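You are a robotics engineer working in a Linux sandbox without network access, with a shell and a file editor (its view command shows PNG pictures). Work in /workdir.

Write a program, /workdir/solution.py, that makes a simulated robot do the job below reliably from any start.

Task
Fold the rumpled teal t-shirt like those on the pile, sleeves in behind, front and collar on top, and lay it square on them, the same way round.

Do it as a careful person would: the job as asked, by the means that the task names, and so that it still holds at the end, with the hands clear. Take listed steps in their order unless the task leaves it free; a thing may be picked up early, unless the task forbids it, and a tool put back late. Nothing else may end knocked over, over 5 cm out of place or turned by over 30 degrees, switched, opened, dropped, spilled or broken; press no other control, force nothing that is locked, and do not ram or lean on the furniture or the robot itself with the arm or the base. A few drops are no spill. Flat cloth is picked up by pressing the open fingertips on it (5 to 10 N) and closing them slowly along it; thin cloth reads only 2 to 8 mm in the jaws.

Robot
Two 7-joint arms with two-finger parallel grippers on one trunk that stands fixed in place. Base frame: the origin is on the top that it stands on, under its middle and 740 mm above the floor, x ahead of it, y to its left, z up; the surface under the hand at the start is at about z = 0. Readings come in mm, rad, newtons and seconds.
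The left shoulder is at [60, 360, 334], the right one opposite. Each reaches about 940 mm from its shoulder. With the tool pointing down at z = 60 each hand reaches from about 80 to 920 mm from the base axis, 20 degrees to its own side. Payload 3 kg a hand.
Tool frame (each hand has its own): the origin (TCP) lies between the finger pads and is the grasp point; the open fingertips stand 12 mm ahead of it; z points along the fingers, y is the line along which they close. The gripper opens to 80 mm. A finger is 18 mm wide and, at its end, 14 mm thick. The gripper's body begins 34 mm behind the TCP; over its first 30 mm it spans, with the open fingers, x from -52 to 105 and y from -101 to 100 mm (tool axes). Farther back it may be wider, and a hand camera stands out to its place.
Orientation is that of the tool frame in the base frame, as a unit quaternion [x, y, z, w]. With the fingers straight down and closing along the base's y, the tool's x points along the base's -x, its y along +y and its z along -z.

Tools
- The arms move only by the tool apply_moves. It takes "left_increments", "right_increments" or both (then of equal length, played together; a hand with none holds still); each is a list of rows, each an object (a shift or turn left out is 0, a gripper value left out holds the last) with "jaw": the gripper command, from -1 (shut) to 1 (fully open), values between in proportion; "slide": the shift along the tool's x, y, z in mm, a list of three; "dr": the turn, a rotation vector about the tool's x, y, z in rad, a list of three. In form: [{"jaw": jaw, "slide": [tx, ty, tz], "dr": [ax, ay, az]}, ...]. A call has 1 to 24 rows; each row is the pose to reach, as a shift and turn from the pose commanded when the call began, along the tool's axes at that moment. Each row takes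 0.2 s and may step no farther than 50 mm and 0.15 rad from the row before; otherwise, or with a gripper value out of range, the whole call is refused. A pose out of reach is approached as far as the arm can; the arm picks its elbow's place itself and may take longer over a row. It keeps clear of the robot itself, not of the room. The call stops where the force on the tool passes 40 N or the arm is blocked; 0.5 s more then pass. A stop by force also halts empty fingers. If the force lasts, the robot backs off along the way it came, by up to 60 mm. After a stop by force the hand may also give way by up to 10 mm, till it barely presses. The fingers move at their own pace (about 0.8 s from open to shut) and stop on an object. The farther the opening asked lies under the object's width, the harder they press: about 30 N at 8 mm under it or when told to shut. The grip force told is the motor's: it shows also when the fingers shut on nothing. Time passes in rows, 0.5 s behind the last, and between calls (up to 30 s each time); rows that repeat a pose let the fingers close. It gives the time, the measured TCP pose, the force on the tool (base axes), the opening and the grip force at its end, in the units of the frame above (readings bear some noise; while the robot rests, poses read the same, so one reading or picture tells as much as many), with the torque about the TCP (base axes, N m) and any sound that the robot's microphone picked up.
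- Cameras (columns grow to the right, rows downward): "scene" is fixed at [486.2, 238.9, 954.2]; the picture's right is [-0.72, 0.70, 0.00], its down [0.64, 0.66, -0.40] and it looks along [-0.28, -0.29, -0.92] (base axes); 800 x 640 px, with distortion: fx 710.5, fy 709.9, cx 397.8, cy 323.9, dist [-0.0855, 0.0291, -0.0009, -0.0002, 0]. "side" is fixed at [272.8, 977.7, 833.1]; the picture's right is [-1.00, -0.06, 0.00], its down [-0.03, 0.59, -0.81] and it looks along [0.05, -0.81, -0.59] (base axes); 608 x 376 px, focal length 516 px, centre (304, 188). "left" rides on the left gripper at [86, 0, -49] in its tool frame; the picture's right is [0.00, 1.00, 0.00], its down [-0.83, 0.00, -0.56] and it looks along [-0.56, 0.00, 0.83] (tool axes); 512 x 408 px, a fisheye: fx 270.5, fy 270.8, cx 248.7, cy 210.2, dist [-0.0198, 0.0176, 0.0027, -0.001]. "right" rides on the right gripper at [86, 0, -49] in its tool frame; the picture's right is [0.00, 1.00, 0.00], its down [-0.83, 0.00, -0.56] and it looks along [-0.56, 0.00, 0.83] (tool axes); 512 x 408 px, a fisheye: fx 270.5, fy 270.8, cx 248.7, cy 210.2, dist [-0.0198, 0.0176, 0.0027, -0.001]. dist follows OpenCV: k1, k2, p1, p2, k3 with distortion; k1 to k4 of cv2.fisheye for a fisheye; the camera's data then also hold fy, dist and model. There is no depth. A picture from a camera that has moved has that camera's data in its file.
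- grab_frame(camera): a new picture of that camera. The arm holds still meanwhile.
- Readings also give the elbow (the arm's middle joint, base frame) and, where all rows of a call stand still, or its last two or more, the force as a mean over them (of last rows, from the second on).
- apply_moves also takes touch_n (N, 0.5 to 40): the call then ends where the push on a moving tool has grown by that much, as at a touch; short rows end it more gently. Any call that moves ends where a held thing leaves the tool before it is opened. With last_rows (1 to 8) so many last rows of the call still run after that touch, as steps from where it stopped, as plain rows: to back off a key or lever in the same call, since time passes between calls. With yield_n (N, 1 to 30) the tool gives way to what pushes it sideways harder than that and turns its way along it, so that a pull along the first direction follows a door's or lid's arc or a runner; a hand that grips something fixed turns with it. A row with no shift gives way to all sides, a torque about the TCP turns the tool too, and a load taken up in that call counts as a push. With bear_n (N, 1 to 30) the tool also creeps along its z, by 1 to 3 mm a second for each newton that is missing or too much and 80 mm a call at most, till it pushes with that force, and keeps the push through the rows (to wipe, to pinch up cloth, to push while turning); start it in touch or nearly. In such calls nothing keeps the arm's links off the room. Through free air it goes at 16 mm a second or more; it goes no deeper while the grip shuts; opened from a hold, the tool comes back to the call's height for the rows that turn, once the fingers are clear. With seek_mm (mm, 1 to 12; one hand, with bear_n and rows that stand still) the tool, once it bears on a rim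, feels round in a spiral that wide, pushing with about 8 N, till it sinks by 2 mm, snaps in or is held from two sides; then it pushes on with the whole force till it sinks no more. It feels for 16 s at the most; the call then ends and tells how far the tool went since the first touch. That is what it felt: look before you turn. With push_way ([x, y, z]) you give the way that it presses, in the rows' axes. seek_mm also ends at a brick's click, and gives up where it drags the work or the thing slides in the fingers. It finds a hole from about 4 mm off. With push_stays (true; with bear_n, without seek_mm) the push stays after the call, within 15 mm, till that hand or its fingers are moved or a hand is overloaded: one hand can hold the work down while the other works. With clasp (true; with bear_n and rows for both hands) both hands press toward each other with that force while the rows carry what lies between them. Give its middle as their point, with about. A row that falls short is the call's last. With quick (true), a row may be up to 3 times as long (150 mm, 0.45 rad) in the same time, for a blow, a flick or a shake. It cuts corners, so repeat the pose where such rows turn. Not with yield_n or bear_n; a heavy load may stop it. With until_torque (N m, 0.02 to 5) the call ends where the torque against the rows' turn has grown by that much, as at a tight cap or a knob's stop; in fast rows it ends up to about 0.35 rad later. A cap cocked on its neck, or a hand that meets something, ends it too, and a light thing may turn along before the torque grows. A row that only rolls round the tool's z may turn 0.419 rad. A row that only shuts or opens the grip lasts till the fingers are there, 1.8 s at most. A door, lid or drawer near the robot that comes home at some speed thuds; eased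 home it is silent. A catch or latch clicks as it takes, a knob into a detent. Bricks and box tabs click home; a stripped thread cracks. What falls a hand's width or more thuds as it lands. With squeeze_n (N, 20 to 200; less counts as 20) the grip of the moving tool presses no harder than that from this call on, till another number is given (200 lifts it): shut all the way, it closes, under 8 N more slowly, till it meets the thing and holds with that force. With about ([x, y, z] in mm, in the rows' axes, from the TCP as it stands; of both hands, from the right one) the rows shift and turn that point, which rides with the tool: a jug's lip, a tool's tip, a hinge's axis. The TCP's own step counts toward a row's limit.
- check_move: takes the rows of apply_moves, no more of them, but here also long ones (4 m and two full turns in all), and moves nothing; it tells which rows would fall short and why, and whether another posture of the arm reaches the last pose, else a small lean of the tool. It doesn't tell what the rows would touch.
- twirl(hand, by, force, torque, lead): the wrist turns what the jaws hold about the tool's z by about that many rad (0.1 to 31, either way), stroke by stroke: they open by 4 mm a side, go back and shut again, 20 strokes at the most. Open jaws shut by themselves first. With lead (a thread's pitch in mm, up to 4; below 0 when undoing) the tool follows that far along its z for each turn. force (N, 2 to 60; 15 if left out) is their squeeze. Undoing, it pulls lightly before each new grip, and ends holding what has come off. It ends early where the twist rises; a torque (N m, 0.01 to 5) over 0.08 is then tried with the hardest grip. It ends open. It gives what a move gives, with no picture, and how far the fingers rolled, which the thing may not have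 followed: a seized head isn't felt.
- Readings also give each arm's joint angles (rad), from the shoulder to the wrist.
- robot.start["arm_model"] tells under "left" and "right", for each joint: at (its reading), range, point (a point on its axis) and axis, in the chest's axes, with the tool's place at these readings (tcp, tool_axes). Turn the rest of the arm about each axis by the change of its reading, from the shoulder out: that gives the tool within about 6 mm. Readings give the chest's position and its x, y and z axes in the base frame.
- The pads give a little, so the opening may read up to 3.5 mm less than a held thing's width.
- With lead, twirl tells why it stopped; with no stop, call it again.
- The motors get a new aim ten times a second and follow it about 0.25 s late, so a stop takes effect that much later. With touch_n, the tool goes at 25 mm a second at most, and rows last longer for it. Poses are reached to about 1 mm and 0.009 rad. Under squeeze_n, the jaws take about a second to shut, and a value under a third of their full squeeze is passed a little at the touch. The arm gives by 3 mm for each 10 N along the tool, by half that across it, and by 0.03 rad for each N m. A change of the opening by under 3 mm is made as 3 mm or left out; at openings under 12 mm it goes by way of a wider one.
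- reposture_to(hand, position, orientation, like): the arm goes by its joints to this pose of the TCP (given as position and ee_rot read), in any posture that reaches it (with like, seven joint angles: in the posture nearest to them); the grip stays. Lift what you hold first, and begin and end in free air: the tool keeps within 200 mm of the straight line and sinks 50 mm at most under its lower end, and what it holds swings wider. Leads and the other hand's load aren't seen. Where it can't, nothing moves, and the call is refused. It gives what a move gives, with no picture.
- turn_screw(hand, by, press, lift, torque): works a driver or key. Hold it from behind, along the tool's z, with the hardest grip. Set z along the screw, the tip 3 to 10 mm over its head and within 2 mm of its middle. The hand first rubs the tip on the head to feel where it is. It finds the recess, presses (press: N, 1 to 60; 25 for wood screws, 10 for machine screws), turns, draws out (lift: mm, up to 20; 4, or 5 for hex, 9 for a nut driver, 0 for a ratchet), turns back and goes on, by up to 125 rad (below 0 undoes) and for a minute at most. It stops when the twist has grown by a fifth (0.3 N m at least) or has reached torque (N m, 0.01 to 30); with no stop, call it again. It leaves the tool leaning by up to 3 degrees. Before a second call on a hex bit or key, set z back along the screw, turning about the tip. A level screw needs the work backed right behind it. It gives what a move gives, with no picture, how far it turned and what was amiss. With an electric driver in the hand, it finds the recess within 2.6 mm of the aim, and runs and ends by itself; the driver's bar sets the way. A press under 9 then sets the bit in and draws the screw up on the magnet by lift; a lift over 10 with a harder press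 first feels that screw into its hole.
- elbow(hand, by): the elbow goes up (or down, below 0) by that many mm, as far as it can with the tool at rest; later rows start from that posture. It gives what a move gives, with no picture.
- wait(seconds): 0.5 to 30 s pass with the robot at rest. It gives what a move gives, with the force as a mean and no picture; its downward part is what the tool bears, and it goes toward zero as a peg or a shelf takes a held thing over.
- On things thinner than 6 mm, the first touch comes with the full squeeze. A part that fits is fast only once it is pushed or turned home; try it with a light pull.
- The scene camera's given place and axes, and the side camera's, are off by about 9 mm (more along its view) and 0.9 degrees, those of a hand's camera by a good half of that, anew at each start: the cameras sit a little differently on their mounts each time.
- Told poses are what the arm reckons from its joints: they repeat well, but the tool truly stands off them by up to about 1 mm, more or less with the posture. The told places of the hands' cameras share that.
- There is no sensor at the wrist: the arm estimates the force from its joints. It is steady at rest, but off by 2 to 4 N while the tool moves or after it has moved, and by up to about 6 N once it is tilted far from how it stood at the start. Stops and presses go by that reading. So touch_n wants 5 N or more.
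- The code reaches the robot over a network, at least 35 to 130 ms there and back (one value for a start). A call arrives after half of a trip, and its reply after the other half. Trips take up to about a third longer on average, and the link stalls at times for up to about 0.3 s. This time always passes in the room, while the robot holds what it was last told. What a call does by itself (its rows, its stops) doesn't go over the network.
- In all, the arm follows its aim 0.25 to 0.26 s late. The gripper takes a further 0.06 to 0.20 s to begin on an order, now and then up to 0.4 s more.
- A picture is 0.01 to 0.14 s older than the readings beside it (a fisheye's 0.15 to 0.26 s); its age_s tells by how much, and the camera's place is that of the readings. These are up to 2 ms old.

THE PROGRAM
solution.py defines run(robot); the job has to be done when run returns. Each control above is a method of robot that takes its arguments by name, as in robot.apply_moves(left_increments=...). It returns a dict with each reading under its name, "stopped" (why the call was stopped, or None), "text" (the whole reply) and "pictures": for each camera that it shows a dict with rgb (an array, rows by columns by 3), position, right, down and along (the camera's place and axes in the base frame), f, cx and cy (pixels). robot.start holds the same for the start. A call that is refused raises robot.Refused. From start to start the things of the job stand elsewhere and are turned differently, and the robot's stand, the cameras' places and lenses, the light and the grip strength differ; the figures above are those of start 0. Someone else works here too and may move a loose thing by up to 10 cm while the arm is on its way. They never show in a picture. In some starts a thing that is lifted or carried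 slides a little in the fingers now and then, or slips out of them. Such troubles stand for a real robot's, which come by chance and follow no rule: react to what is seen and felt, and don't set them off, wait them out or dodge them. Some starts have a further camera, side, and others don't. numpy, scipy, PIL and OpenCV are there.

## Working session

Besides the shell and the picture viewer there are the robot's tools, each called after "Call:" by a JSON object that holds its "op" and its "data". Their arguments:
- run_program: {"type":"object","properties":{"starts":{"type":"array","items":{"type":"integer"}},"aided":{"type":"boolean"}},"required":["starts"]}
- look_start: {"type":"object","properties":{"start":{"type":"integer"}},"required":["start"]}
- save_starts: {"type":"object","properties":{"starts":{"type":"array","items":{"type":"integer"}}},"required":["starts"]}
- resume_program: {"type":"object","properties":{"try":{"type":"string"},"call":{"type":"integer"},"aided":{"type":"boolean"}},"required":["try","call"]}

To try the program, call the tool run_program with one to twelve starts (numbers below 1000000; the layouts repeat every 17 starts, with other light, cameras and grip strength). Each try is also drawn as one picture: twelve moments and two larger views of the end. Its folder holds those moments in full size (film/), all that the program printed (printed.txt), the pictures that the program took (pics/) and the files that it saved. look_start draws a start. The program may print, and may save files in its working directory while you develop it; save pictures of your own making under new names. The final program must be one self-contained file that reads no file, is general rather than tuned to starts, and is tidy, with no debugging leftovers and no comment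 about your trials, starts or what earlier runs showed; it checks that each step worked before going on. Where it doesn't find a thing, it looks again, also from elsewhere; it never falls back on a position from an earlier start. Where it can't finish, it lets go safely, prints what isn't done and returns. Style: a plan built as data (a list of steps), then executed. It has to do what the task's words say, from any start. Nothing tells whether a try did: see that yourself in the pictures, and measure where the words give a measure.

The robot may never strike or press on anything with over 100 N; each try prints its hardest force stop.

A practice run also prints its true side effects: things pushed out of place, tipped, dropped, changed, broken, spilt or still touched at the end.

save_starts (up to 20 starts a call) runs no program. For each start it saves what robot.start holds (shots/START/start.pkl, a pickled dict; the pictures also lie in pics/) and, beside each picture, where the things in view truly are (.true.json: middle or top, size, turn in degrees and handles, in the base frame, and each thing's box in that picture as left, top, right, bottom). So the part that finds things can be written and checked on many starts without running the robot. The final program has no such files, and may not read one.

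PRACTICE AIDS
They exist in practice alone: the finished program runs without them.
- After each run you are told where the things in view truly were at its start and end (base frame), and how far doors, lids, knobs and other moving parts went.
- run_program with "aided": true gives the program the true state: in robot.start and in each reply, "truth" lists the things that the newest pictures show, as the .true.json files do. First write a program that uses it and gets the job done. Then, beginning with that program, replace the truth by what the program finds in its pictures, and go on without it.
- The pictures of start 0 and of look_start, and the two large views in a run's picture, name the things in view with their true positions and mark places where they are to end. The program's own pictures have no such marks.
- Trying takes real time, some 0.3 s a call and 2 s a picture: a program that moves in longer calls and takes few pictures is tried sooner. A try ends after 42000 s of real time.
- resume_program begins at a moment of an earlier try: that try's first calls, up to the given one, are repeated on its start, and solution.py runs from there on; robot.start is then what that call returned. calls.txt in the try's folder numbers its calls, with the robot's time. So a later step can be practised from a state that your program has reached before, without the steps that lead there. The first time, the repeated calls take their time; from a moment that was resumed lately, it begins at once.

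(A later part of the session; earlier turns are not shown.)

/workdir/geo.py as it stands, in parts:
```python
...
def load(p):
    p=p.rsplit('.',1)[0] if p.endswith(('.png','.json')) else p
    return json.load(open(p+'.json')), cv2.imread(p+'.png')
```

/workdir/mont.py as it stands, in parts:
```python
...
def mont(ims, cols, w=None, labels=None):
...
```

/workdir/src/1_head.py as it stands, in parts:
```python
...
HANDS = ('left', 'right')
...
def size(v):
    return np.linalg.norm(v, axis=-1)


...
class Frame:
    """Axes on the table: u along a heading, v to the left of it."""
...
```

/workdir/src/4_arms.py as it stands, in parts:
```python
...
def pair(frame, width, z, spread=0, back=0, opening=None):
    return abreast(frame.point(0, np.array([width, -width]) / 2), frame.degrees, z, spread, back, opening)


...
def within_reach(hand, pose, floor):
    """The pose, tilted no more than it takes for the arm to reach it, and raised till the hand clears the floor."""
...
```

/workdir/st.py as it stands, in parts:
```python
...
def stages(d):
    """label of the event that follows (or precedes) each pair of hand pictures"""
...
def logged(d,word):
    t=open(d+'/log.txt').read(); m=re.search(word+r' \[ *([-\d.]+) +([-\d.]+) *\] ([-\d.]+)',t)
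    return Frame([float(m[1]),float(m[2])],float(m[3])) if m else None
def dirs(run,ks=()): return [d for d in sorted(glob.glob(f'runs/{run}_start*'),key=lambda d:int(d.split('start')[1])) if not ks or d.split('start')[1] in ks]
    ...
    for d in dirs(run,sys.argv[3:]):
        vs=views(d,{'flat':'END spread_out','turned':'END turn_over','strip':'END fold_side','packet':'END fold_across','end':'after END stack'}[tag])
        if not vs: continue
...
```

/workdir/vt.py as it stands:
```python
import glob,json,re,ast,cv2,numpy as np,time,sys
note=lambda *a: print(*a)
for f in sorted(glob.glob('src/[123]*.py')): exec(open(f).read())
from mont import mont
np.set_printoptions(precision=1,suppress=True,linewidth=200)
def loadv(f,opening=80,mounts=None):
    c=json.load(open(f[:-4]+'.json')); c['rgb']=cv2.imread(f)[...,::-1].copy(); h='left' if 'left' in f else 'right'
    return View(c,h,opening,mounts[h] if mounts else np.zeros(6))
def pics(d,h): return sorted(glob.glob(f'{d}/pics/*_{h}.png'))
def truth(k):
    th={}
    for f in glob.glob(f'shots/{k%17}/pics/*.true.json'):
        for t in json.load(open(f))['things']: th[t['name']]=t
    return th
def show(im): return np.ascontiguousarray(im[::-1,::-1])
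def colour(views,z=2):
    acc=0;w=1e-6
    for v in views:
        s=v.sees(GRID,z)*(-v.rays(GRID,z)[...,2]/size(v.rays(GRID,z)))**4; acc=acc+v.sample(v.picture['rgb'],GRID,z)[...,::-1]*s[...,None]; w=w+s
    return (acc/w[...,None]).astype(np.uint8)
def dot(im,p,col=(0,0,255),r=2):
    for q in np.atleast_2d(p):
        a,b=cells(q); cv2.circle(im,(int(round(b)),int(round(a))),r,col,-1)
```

View /workdir/tmp/a.png

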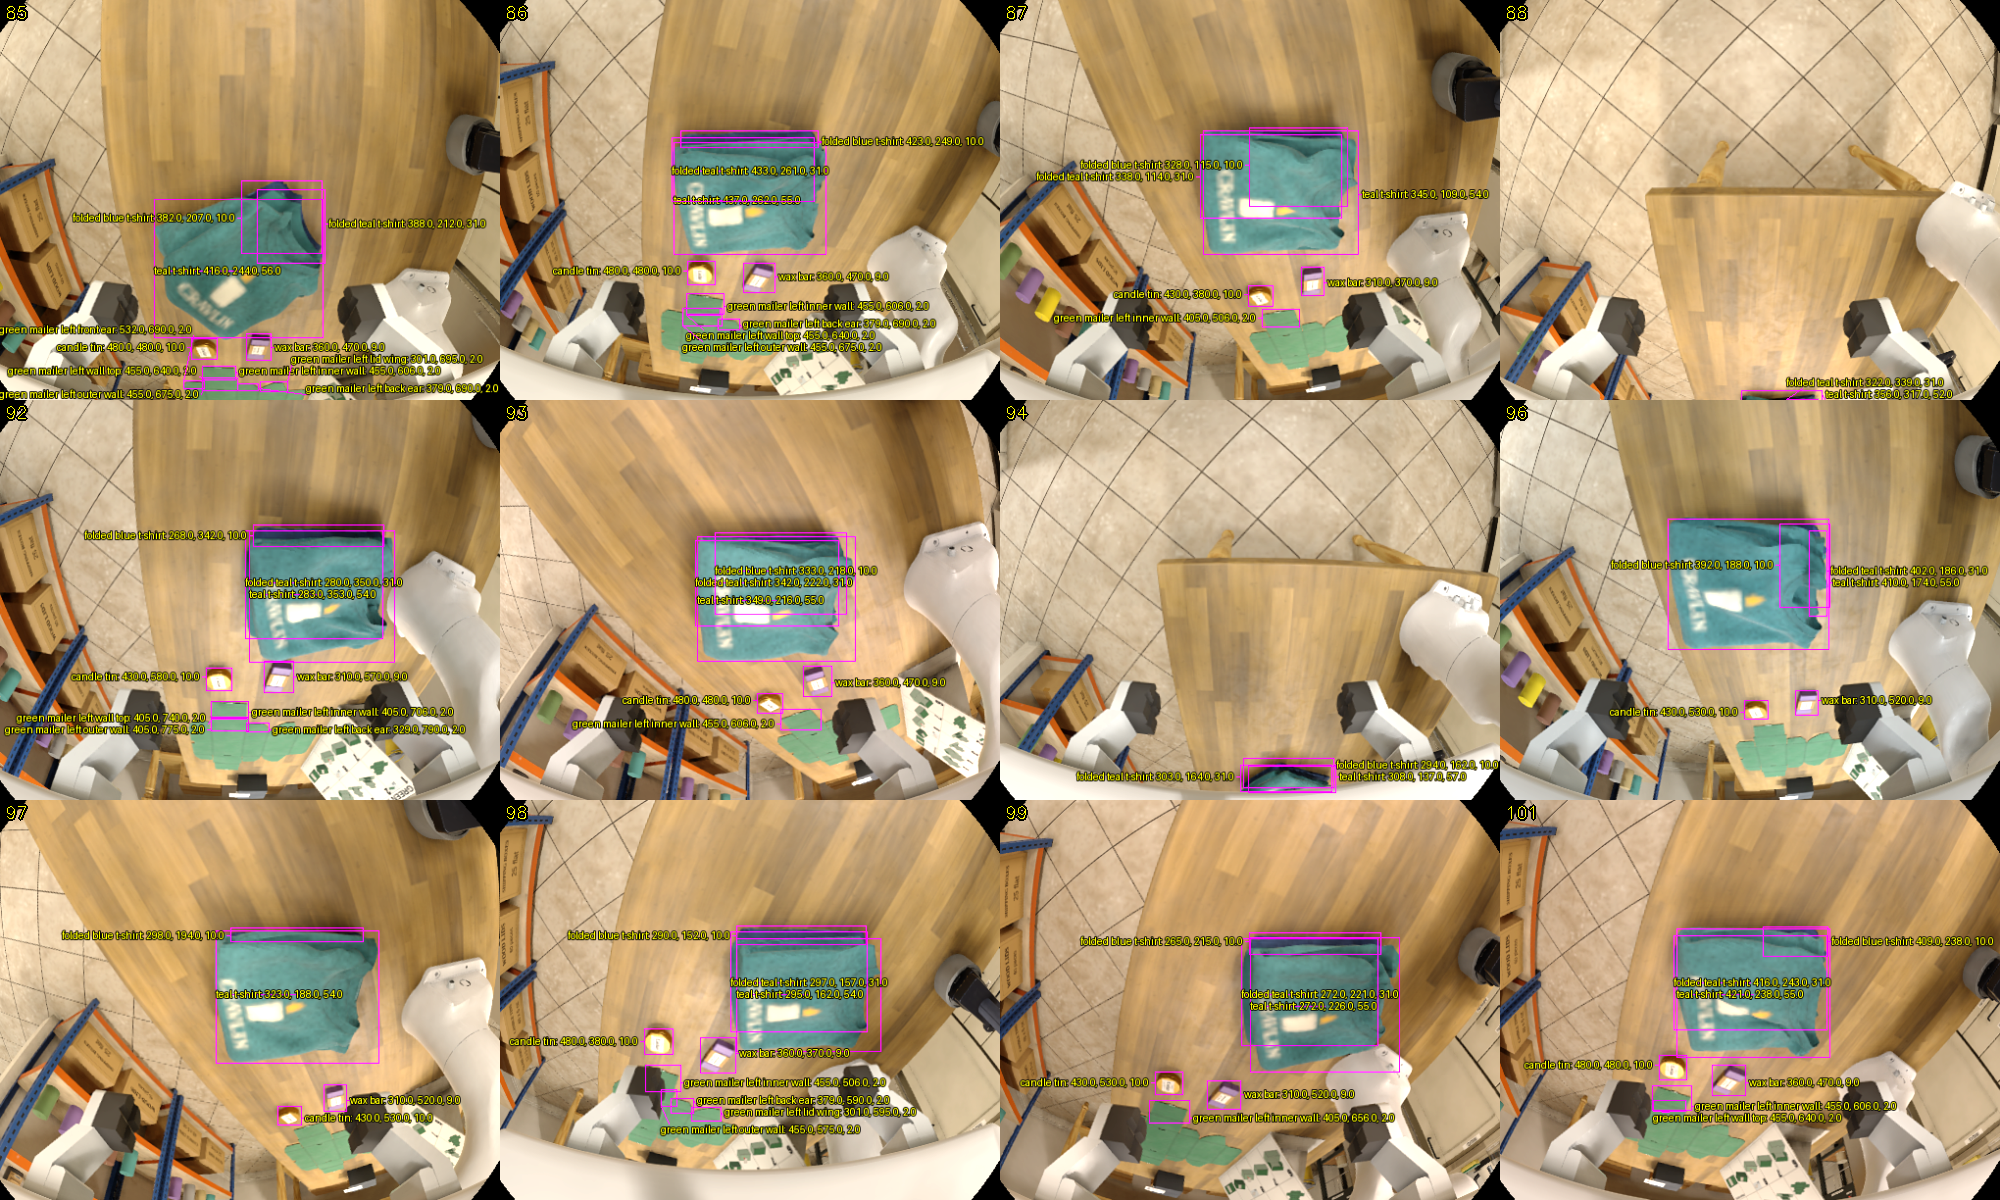

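```bash
cd /workdir && sed -i "s/'end':'after END stack'/'end':'after END stack'/" st.py && python st.py 011 packet && cp tmp/a.png tmp/packet.png && python st.py 011 end; for s in 85 86 87 88 92 93 94 96 97 98 99 101; do echo $s $(grep -A0 'pinched' runs/011_start$s/log.txt | sed -E 's/.* o([0-9.]+) \| r .* o([0-9.]+) \| q.*/\1,\2/' | tr '\n' ' ') $(grep -E '^(packet|stack|laid on)' runs/011_start$s/log.txt | cut -c1-100| tr '\n' ' '); done
```

```text
85 3.5,3.5 -- 3.5,4.0 -- 2.0,5.0 -- 3.8,3.5 -- 4.2,2.0 packet [ 439.9 -120.6] 90.927 length 204.996 width 183.578 print 4288.0 area 37128.0 stack 151.578 -201.024 length 176.024 laid on pile: height 78 candle 37.783 9.626 turn 12.848 overhang 49.7
86 4.3,2.7 -- 4.7,4.5 -- 3.8,4.3 -- 6.0,3.1 -- 6.4,8.8 packet [ 448.5 -114.8] 93.501 length 210.062 width 182.085 print 3432.0 area 37088.0 stack 150.085 -203.501 length 178.501 laid on pile: height 72 candle 33.872 13.661 turn 5.525 overhang 13.572
87 4.0,2.7 -- 4.4,4.2 -- 2.3,3.6 -- 4.9,4.6 -- 4.0,7.0 packet [ 428.3 -127.4] 93.466 length 203.171 width 190.743 print 4532.0 area 38032.0 stack 158.743 -202.055 length 177.055 laid on pile: height 66 candle 23.014 1.374 turn -2.551 overhang 19.673
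88 3.6,4.7 -- 4.0,4.7 -- 3.2,2.9 -- 4.0,3.2 -- 7.2,6.5 packet [ 453.2 -147.5] 90.406 length 194.997 width 190.848 print 4580.0 area 36124.0 stack 158.848 -187.131 length 162.131 laid on pile: height 66 candle 28.352 -6.57 turn -12.915 overhang 44.965
92 2.3,3.5 -- 3.8,4.1 -- 2.0,2.0 -- 4.1,4.1 -- 7.2,4.6 packet [ 424.2 -139.1] 93.183 length 205.904 width 196.319 print 4428.0 area 39164.0 stack 164.319 -206.112 length 181.112 laid on pile: height 66 candle 28.98 10.879 turn 4.604 overhang 16.812
93 3.3,2.7 -- 4.2,3.3 -- 2.4,2.7 -- 3.9,3.9 -- 4.5,6.0 packet [ 442.3 -106.3] 95.52 length 200.908 width 187.989 print 3292.0 area 37008.0 stack 155.989 -199.362 length 174.362 laid on pile: height 66 candle 32.433 2.065 turn 1.297 overhang 17.289
94 3.9,3.9 -- 4.6,3.9 -- 2.1,2.3 -- 3.7,3.7 -- 5.1,5.5 packet [ 418.3 -124.2] 91.166 length 200.715 width 195.967 print 3724.0 area 38432.0 stack 163.967 -199.91 length 174.91
96 4.1,3.6 -- 3.9,4.7 -- 3.1,3.9 -- 4.5,4.1 -- 7.5,6.6 packet [ 430.3 -126.8] 90.732 length 202.888 width 193.296 print 4236.0 area 38592.0 stack 161.296 -201.399 length 176.399 laid on pile: height 72 candle 35.715 -6.965 turn -2.331 overhang 28.037
97 3.1,3.4 -- 3.7,3.4 -- 2.4,2.0 -- 4.4,3.7 -- 4.4,3.7 packet [ 418.2 -128.1] 91.655 length 206.42 width 198.708 print 4488.0 area 40384.0 stack 166.708 -205.066 length 180.066 laid on pile: height 66 candle 40.483 3.849 turn 4.182 overhang 14.643
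98 3.6,4.0 -- 4.0,4.6 -- 2.3,4.0 -- 3.8,4.0 -- 7.8,4.8 packet [ 442.4 -116.4] 92.322 length 212.384 width 181.376 print 3408.0 area 37008.0 stack 150.0 -204.615 length 179.615 laid on pile: height 66 candle 20.421 16.856 turn 1.298 overhang 15.149
99 3.0,2.8 -- 3.7,3.7 -- 3.5,2.5 -- 3.5,2.8 -- 7.6,3.9 packet [ 421.3 -140.8] 92.411 length 210.93 width 197.034 print 4452.0 area 40228.0 stack 165.034 -209.403 length 184.403 laid on pile: height 72 candle 32.169 16.094 turn 5.786 overhang 16.854
101 3.9,3.9 -- 5.9,4.1 -- 2.0,3.6 -- 4.1,3.6 -- 7.3,6.3 packet [ 445.3 -116.6] 94.918 length 203.616 width 188.17 print 4924.0 area 37172.0 stack 156.17 -198.872 length 173.872 laid on pile: height 72 candle 25.776 8.306 turn -4.96 overhang 19.006
```

View /workdir/tmp/packet.png

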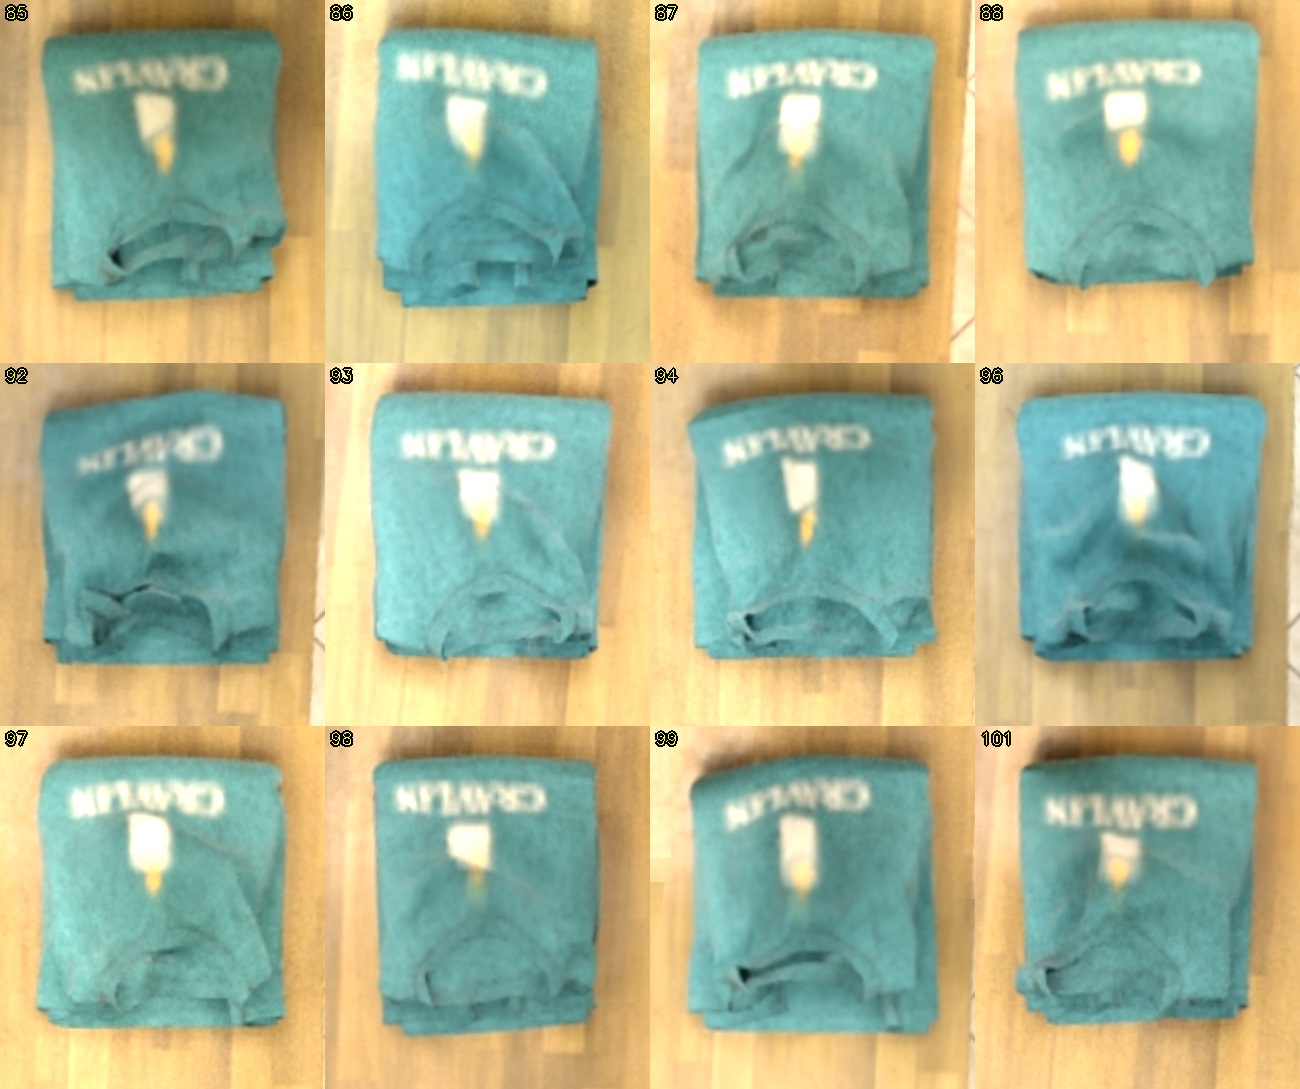

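View /workdir/tmp/a.png

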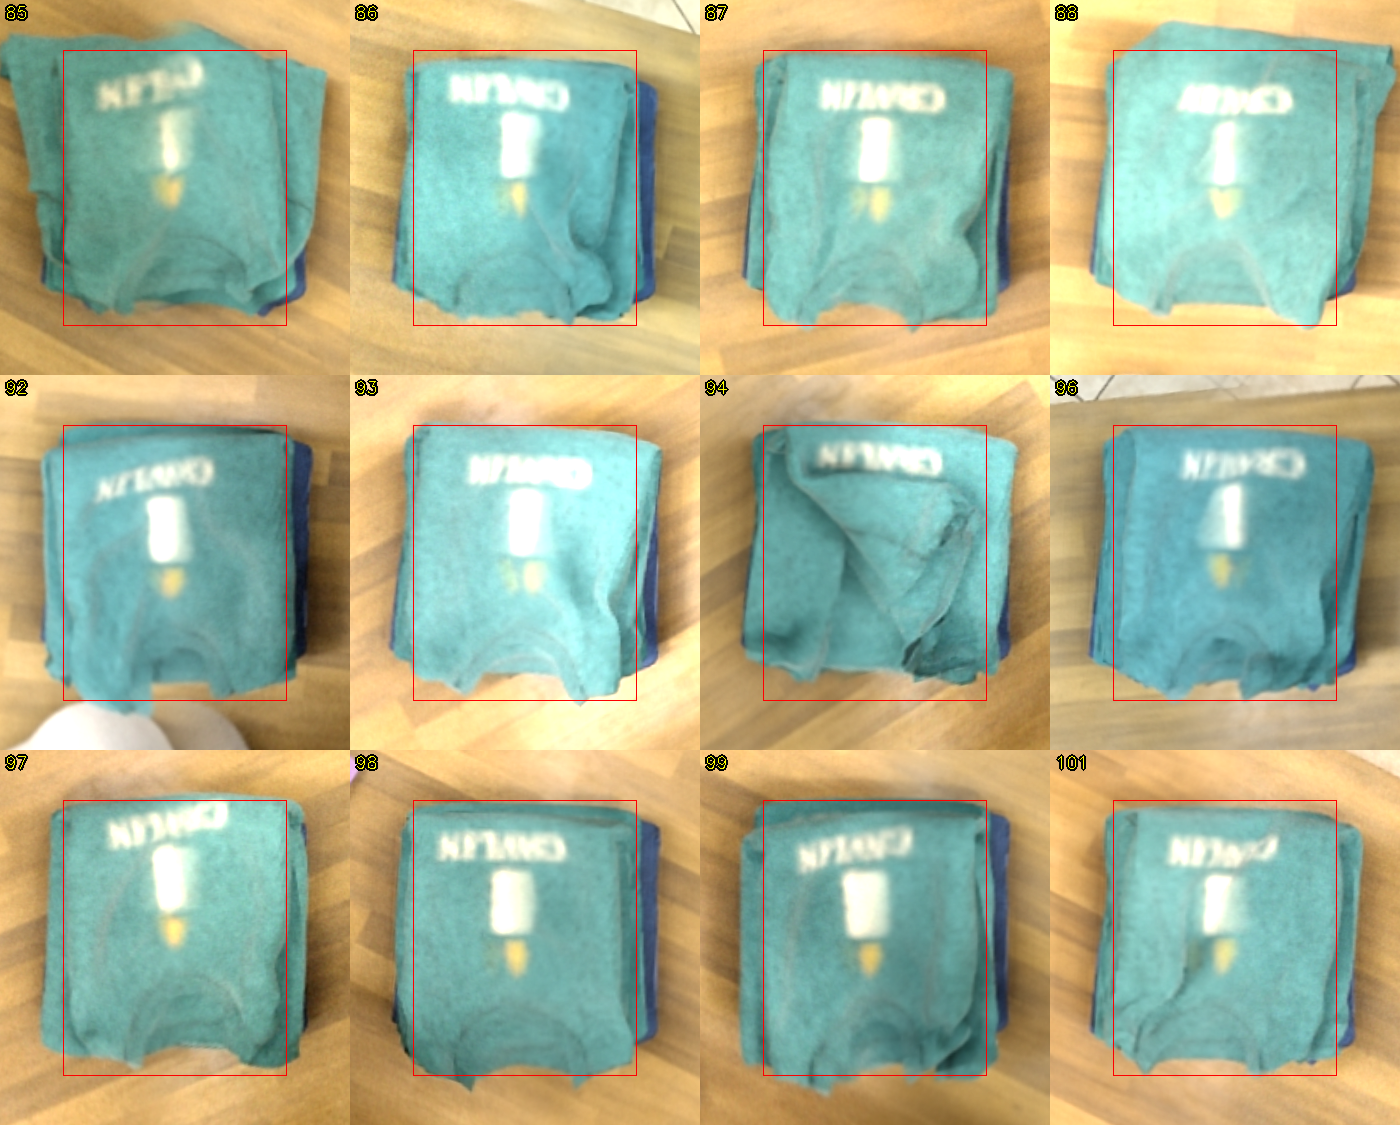

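```bash
cd /workdir && ls runs/011_start85/pics | grep png | tr '\n' ' '; ls runs/011_start85/film; cat mont.py; cat runs/011_start85/calls.txt | sed -n '72,92p' | cut -c1-200
```

```text
000_left.png 000_right.png 000_scene.png 000_side.png 002_left.png 003_right.png 005_left.png 006_right.png 009_left.png 010_right.png 011_scene.png 012_side.png 014_left.png 015_right.png 021_side.png 023_side.png 028_left.png 029_right.png 030_scene.png 031_side.png 033_left.png 034_right.png 039_left.png 040_right.png 046_left.png 047_right.png 048_scene.png 049_side.png 051_left.png 052_right.png 061_left.png 062_right.png 063_scene.png 064_side.png 066_left.png 067_right.png 072_side.png 073_left.png 074_right.png 077_side.png 082_left.png 083_right.png 084_scene.png 085_side.png 087_left.png 088_right.png 095_left.png 096_right.png 099_side.png 103_scene.png 104_side.png 105_left.png 106_right.png 107_scene.png 108_side.png 109_left.png 110_right.png 114_left.png 115_right.png 118_left.png 119_right.png 121_left.png 122_right.png 00_0s.png
01_10s.png
02_22s.png
03_33s.png
04_49s.png
05_61s.png
06_77s.png
07_90s.png
08_96s.png
09_113s.png
10_119s.png
11_128s.png
import cv2, numpy as np, sys
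def mont(ims, cols, w=None, labels=None):
    out=[]
    for i,im in enumerate(ims):
        if w: im=cv2.resize(im,(w,int(round(im.shape[0]*w/im.shape[1]))),interpolation=cv2.INTER_AREA)
        else: im=im.copy()
        if im.ndim==2: im=cv2.cvtColor(im,cv2.COLOR_GRAY2BGR)
        if labels is not None:
            cv2.putText(im,str(labels[i]),(5,18),0,0.55,(0,0,0),3);cv2.putText(im,str(labels[i]),(5,18),0,0.55,(0,255,255),1)
        out.append(im)
    H=max(i.shape[0] for i in out);W=max(i.shape[1] for i in out)
    rows=(len(out)+cols-1)//cols
    M=np.zeros((rows*H,cols*W,3),np.uint8)
    for i,im in enumerate(out):
        M[(i//cols)*H:(i//cols)*H+im.shape[0],(i%cols)*W:(i%cols)*W+im.shape[1]]=im
    return M
72 90.4 s grab_frame
73 90.7 s grab_frame
74 90.8 s grab_frame
75 94.2 s apply_moves
76 94.3 s grab_frame
77 94.4 s grab_frame
78 95.9 s apply_moves
79 99.1 s apply_moves
80 105.3 s apply_moves
81 106.9 s apply_moves
82 107.0 s grab_frame
83 107.1 s grab_frame
84 112.8 s apply_moves
85 112.9 s grab_frame
86 114.8 s apply_moves
87 115.8 s apply_moves
88 117.4 s apply_moves
89 117.5 s grab_frame
90 117.7 s grab_frame
91 117.8 s grab_frame
92 117.9 s grab_frame
```

```bash
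cd /workdir && cat > seq.py <<'E'
"""seq.py RUN starts... : the pictures round the stacking"""
import sys,glob,cv2,numpy as np,os
from mont import mont
ims=[];lab=[]
for s in sys.argv[2:]:
    d=f'runs/{sys.argv[1]}_start{s}'
    L=sorted(glob.glob(d+'/pics/*_left.png'));R=sorted(glob.glob(d+'/pics/*_right.png'));S=sorted(glob.glob(d+'/pics/*_side.png'));C=sorted(glob.glob(d+'/pics/*_scene.png'))
    n=lambda f:int(os.path.basename(f)[:3])
    k=14 # carried
    from st import stages
    st=stages(d); key=[q for q in st if 'after carried' in q or q=='hover 4' or 'after END stack' in q]
    a=n(st['hover 4'][0]); b=n(st['after END stack'][1])
    fs=sorted([f for f in L+R+S+C if a<=n(f)<=b-2],key=n)
    fs=[f for f in fs][:7]
    print(s,[os.path.basename(f) for f in fs])
    row=[cv2.resize(cv2.imread(f),(400,320)) for f in fs[2:]]
    row+= [np.zeros((320,400,3),np.uint8)]*(5-len(row))
    ims+=row; lab+=[s+' '+os.path.basename(f) for f in fs[2:]]+['']*(7-len(fs))
cv2.imwrite('tmp/a.png',mont([np.clip(i*1.3,0,255).astype(np.uint8) for i in ims],5,None,lab))
E
python seq.py 011 85 88 94 93
```

```text
85 ['087_left.png', '088_right.png', '095_left.png', '096_right.png', '099_side.png', '103_scene.png', '104_side.png']
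88 ['088_left.png', '089_right.png', '096_left.png', '097_right.png', '100_side.png', '104_scene.png', '105_side.png']
94 ['088_left.png', '089_right.png', '096_left.png', '097_right.png', '100_side.png', '104_scene.png', '105_side.png']
93 ['087_left.png', '088_right.png', '095_left.png', '096_right.png', '099_side.png', '103_scene.png', '104_side.png']
```

View /workdir/tmp/a.png

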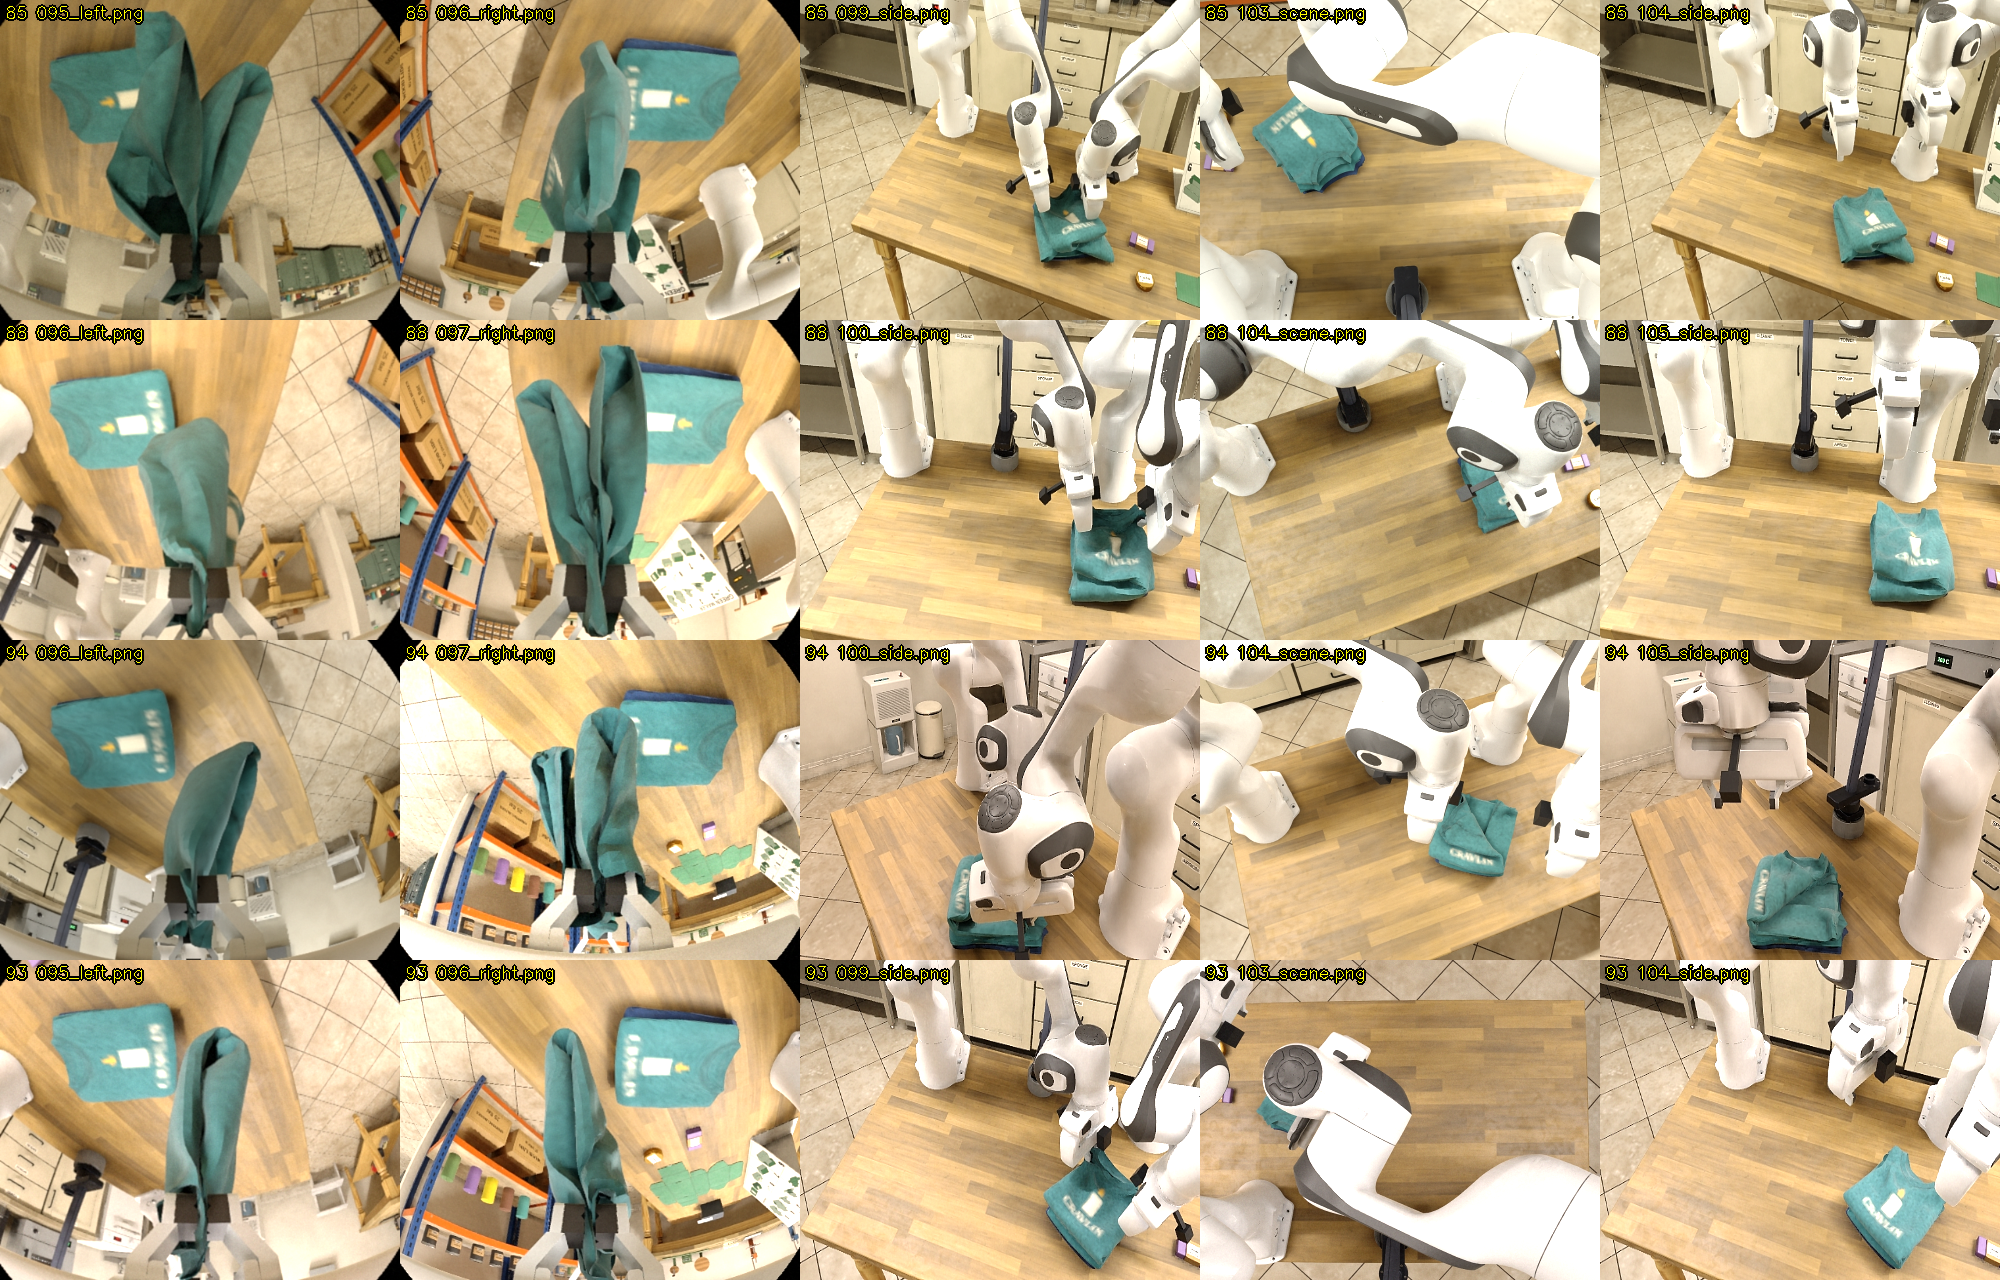

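```bash
cd /workdir && cat > inhand.py <<'E'
"""inhand.py RUN KEY [starts]: hand pictures at a stage"""
import sys,glob,cv2,numpy as np,os
from mont import mont
from st import stages,dirs
ims=[];lab=[]
for d in dirs(sys.argv[1],sys.argv[3:]):
    st=stages(d); k=[q for q in st if sys.argv[2] in q]
    if not k: continue
    for f in st[k[-1]]:
        ims.append(np.clip(cv2.imread(f)[:,80:430]*1.3,0,255).astype(np.uint8)); lab.append(d.split('start')[1]+' '+os.path.basename(f)[4])
cv2.imwrite('tmp/a.png',mont(ims,6,330,lab))
E
python inhand.py 011 carried
```

```text
(no output)
```

View /workdir/tmp/a.png

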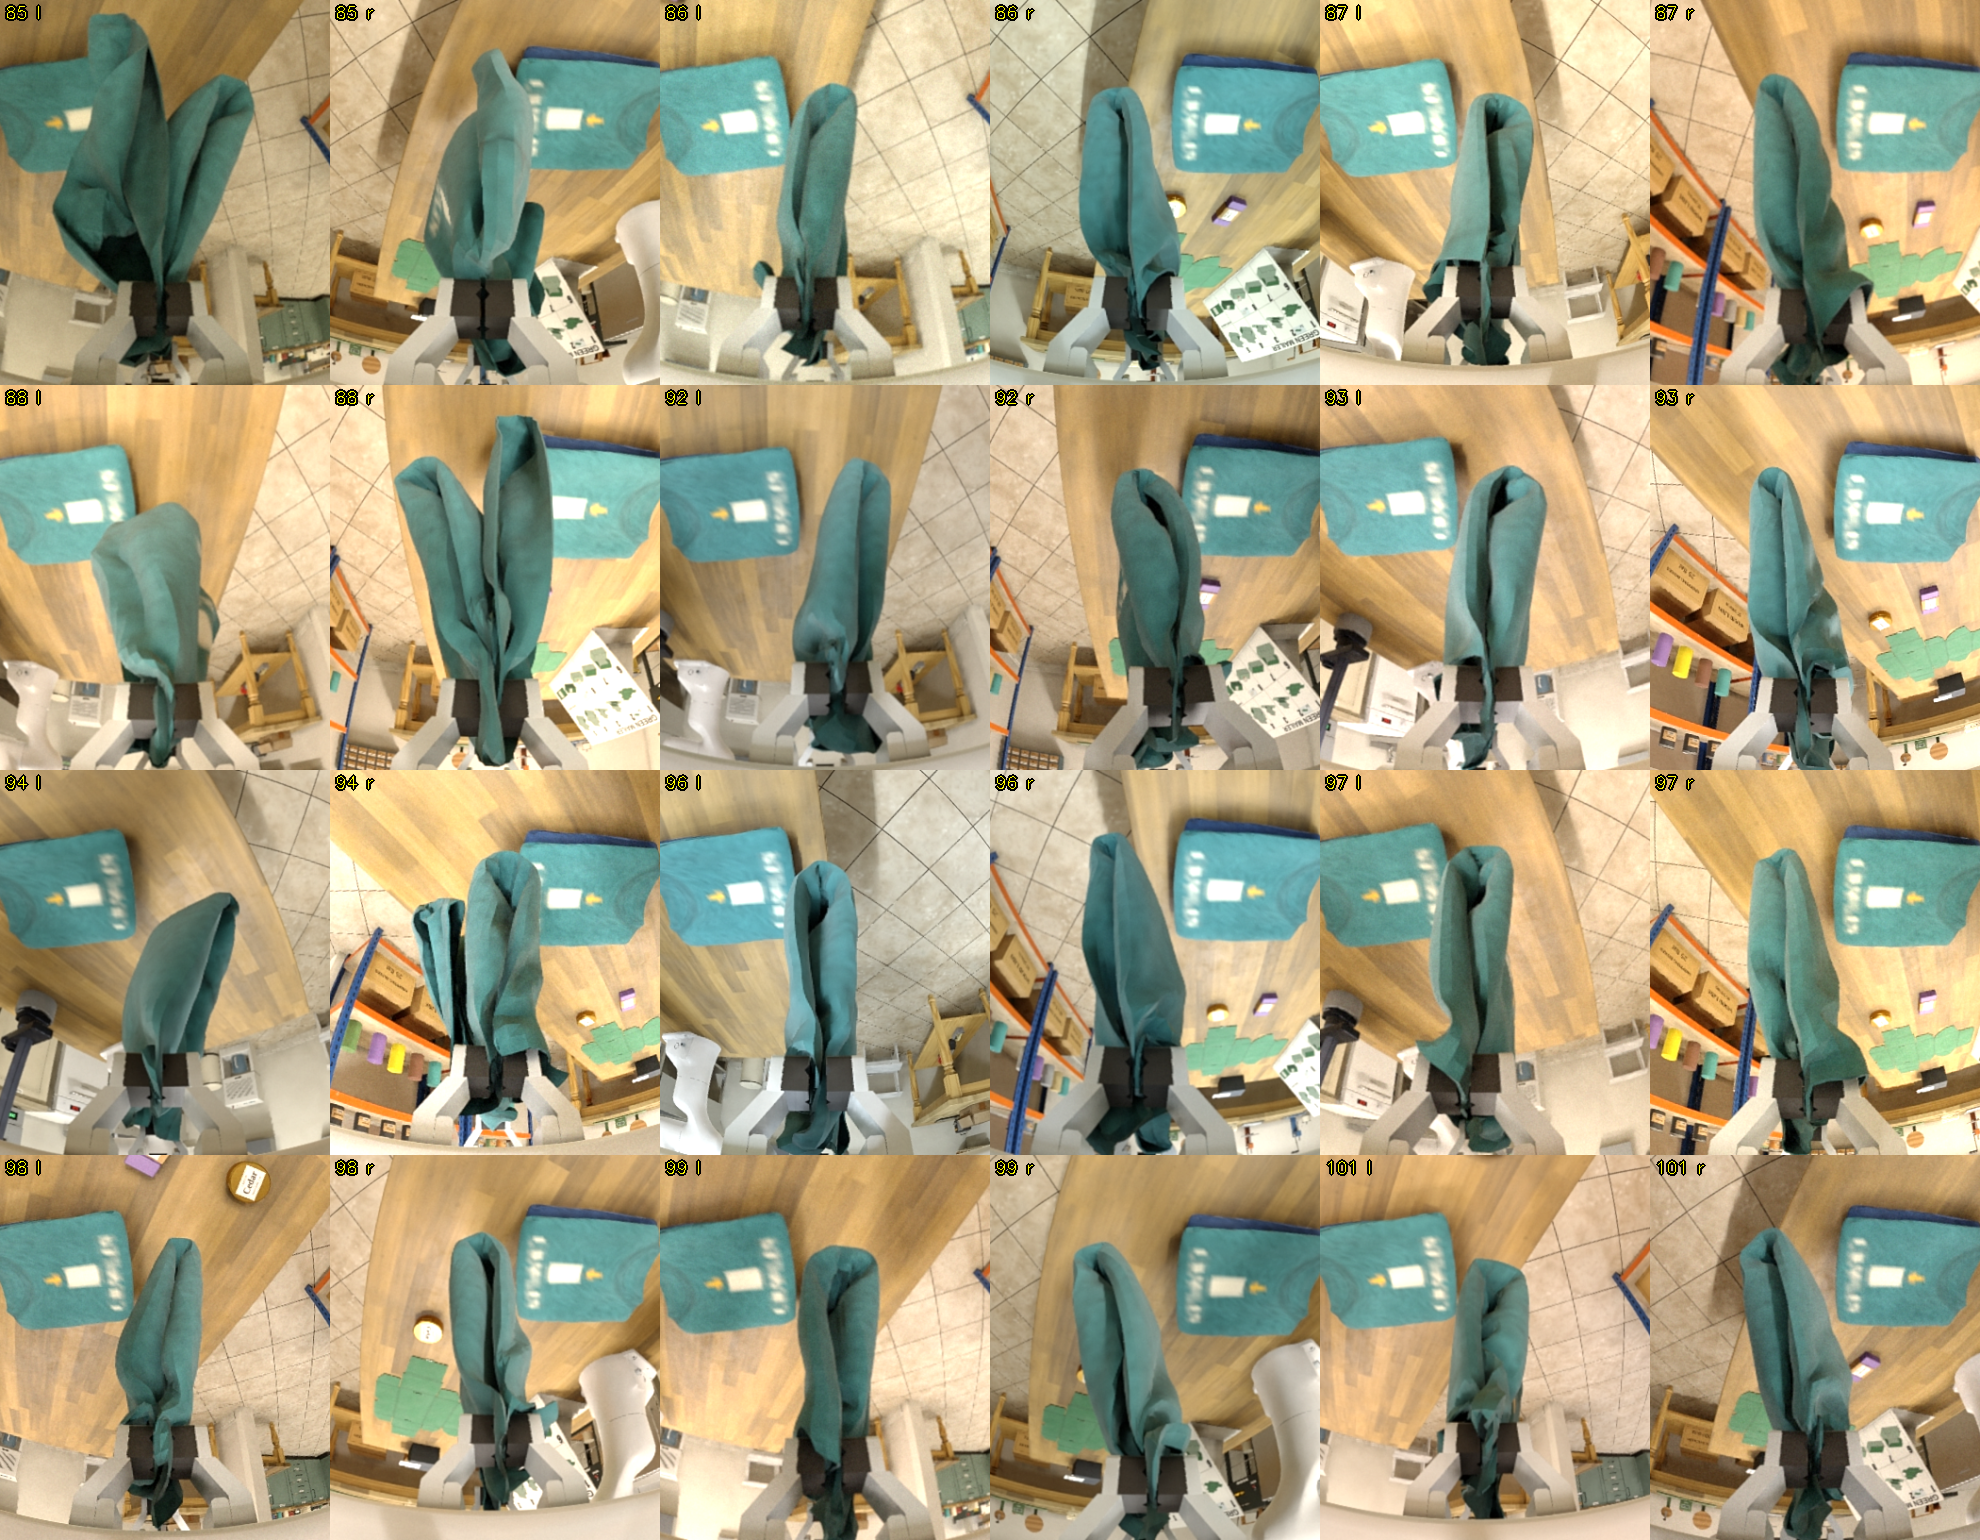

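```bash
cd /workdir
cat vt.py | head -20; cat > t_tilt.py <<'E'
from st import *
for d in dirs('011'):
    S=stages(d); out=[]
    for f in S['hover 4']:
        c=json.load(open(f[:-4]+'.json')); r,dn,al=[np.array(c[k]) for k in('right','down','along')]
        z=-0.56*dn+0.83*al; z/=size(z); F=logged(d,'packet')
        out.append((round(np.degrees(np.arcsin(z[:2]@F.u)),1),round(np.degrees(np.arcsin(z[:2]@F.v)),1)))
    L=[l for l in open(d+'/log.txt') if 'pinched' in l][-1]
    print(d[-3:], 'back,spread',out, L[20:110])
E
python t_tilt.py; python - <<'E'
import sys; sys.path.insert(0,'/workdir')
from vt import *
for y in (-250,-280,-300,-320):
  for back in (0,6,10):
    p=pair(Frame((447,y),92),148,20,spread=14,back=back)
    o=[]
    for h in HANDS:
        g=within_reach(h,p[h],0); z=g.turn.apply([0,0,1]); o.append(np.round(np.degrees(np.arcsin([z[1],z[0]])),1))
    print(y,back,o)
E
```

```text
import glob,json,re,ast,cv2,numpy as np,time,sys
note=lambda *a: print(*a)
for f in sorted(glob.glob('src/[123]*.py')): exec(open(f).read())
from mont import mont
np.set_printoptions(precision=1,suppress=True,linewidth=200)
def loadv(f,opening=80,mounts=None):
    c=json.load(open(f[:-4]+'.json')); c['rgb']=cv2.imread(f)[...,::-1].copy(); h='left' if 'left' in f else 'right'
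    return View(c,h,opening,mounts[h] if mounts else np.zeros(6))
def pics(d,h): return sorted(glob.glob(f'{d}/pics/*_{h}.png'))
def truth(k):
    th={}
    for f in glob.glob(f'shots/{k%17}/pics/*.true.json'):
        for t in json.load(open(f))['things']: th[t['name']]=t
    return th
def show(im): return np.ascontiguousarray(im[::-1,::-1])
def colour(views,z=2):
    acc=0;w=1e-6
    for v in views:
        s=v.sees(GRID,z)*(-v.rays(GRID,z)[...,2]/size(v.rays(GRID,z)))**4; acc=acc+v.sample(v.picture['rgb'],GRID,z)[...,::-1]*s[...,None]; w=w+s
    return (acc/w[...,None]).astype(np.uint8)
t85 back,spread [(np.float64(-0.0), np.float64(-13.2)), (np.float64(0.0), np.float64(13.3))] ched | l [372, -307, 19] Fz5 o4.2 | r [516, -304, 23] Fz5 o2.0 | q [0.8, 1.1, 0.4, 1.4, -0
t86 back,spread [(np.float64(0.3), np.float64(-13.4)), (np.float64(0.2), np.float64(13.6))] nched | l [388, -306, 20] Fz7 o6.4 | r [532, -297, 19] Fz6 o8.8 | q [0.8, 1.1, 0.4, 1.3, -
t87 back,spread [(np.float64(0.1), np.float64(-13.2)), (np.float64(-0.3), np.float64(13.4))] ched | l [365, -319, 21] Fz6 o4.0 | r [516, -307, 17] Fz7 o7.0 | q [1.0, 1.0, 0.3, 1.3, -0
t88 back,spread [(np.float64(0.2), np.float64(-13.1)), (np.float64(-0.1), np.float64(13.2))] ched | l [380, -319, 19] Fz6 o7.2 | r [530, -316, 22] Fz7 o6.5 | q [-1.4, -1.2, 2.3, 1.3, 
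t92 back,spread [(np.float64(-0.2), np.float64(-13.1)), (np.float64(-0.1), np.float64(13.1))] ched | l [357, -333, 19] Fz6 o7.2 | r [513, -322, 20] Fz6 o4.6 | q [1.2, 1.1, 0.0, 1.3, -0
t93 back,spread [(np.float64(-0.1), np.float64(-13.4)), (np.float64(-0.1), np.float64(13.0))] ched | l [386, -296, 20] Fz6 o4.5 | r [535, -280, 19] Fz7 o6.0 | q [0.9, 1.0, 0.4, 1.4, -0
t94 back,spread [(np.float64(-0.0), np.float64(-13.5)), (np.float64(-0.2), np.float64(13.1))] ched | l [345, -310, 18] Fz7 o5.1 | r [501, -305, 20] Fz7 o5.5 | q [1.2, 1.0, -0.0, 1.4, -
t96 back,spread [(np.float64(-0.0), np.float64(-13.5)), (np.float64(0.0), np.float64(13.4))] ched | l [356, -313, 19] Fz7 o7.5 | r [510, -310, 18] Fz6 o6.6 | q [-1.4, -1.2, 2.4, 1.4, 
t97 back,spread [(np.float64(0.0), np.float64(-13.2)), (np.float64(0.4), np.float64(13.2))] ched | l [345, -319, 18] Fz8 o4.4 | r [504, -314, 19] Fz6 o3.7 | q [1.2, 1.0, -0.0, 1.4, -
t98 back,spread [(np.float64(0.3), np.float64(-13.3)), (np.float64(-0.0), np.float64(13.4))] ched | l [379, -307, 20] Fz7 o7.8 | r [521, -300, 21] Fz6 o4.8 | q [1.0, 1.0, 0.3, 1.4, -0
t99 back,spread [(np.float64(0.0), np.float64(-13.2)), (np.float64(0.2), np.float64(13.3))] ched | l [352, -337, 19] Fz5 o7.6 | r [508, -330, 19] Fz6 o3.9 | q [1.2, 1.1, -0.0, 1.2, -
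101 back,spread [(np.float64(0.1), np.float64(-13.4)), (np.float64(0.0), np.float64(13.2))] ched | l [386, -305, 21] Fz7 o7.3 | r [535, -292, 17] Fz4 o6.3 | q [0.8, 1.1, 0.5, 1.3, -0Traceback (most recent call last):
  File "<stdin>", line 5, in <module>
NameError: name 'pair' is not defined
```

```bash
cd /workdir && python - <<'E'
import sys; sys.path.insert(0,'/workdir')
from vt import *
exec(open('src/4_arms.py').read())
for y in (-250,-280,-300,-320,-340):
  for back in (0,6,10):
    p=pair(Frame((447,y),92),148,20,spread=14,back=back)
    o=[]
    for h in HANDS:
        g=within_reach(h,p[h],0); z=g.turn.apply([0,0,1]); o.append(np.round(np.degrees(np.arcsin([z[1],z[0]])),1))
    print(y,back,o)
E
python inhand.py 011 'hover 4' 85 88 94 86 97 93; cat runs/011_start88/calls.txt | sed -n '70,80p'; cat runs/011_start94/calls.txt | sed -n '70,80p'
```

```text
-250 0 [array([ 0.5, 14. ]), array([ -0.5, -14. ])]
-250 6 [array([ 6.4, 13.8]), array([  5.5, -14.2])]
-250 10 [array([10.4, 13.6]), array([  9.4, -14.3])]
-280 0 [array([ 0.5, 14. ]), array([ -0.5, -14. ])]
-280 6 [array([ 6.4, 13.8]), array([  5.5, -14.2])]
-280 10 [array([10.4, 13.6]), array([  9.4, -14.3])]
-300 0 [array([ 0.5, 14. ]), array([ -0.5, -14. ])]
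-300 6 [array([ 6.4, 13.8]), array([  5.5, -14.2])]
-300 10 [array([10.4, 13.6]), array([  9.4, -14.3])]
-320 0 [array([ 0.5, 14. ]), array([ -0.5, -14. ])]
-320 6 [array([ 6.4, 13.8]), array([  5.5, -14.2])]
-320 10 [array([10.4, 13.6]), array([  9.4, -14.3])]
-340 0 [array([ 0.5, 14. ]), array([ -0.5, -14. ])]
-340 6 [array([ 6.4, 13.8]), array([  5.5, -14.2])]
-340 10 [array([ 8. , 14.4]), array([  9.4, -14.3])]
70 87.7 s apply_moves
71 87.7 s grab_frame
72 87.8 s grab_frame
73 88.0 s grab_frame
74 88.1 s grab_frame
75 91.1 s apply_moves
76 91.1 s grab_frame
77 91.2 s grab_frame
78 92.6 s apply_moves
79 95.7 s apply_moves
80 101.8 s apply_moves
70 88.2 s apply_moves
71 88.2 s grab_frame
72 88.3 s grab_frame
73 88.6 s grab_frame
74 88.7 s grab_frame
75 92.6 s apply_moves
76 92.7 s grab_frame
77 92.7 s grab_frame
78 94.2 s apply_moves
79 97.3 s apply_moves
80 102.7 s apply_moves
```

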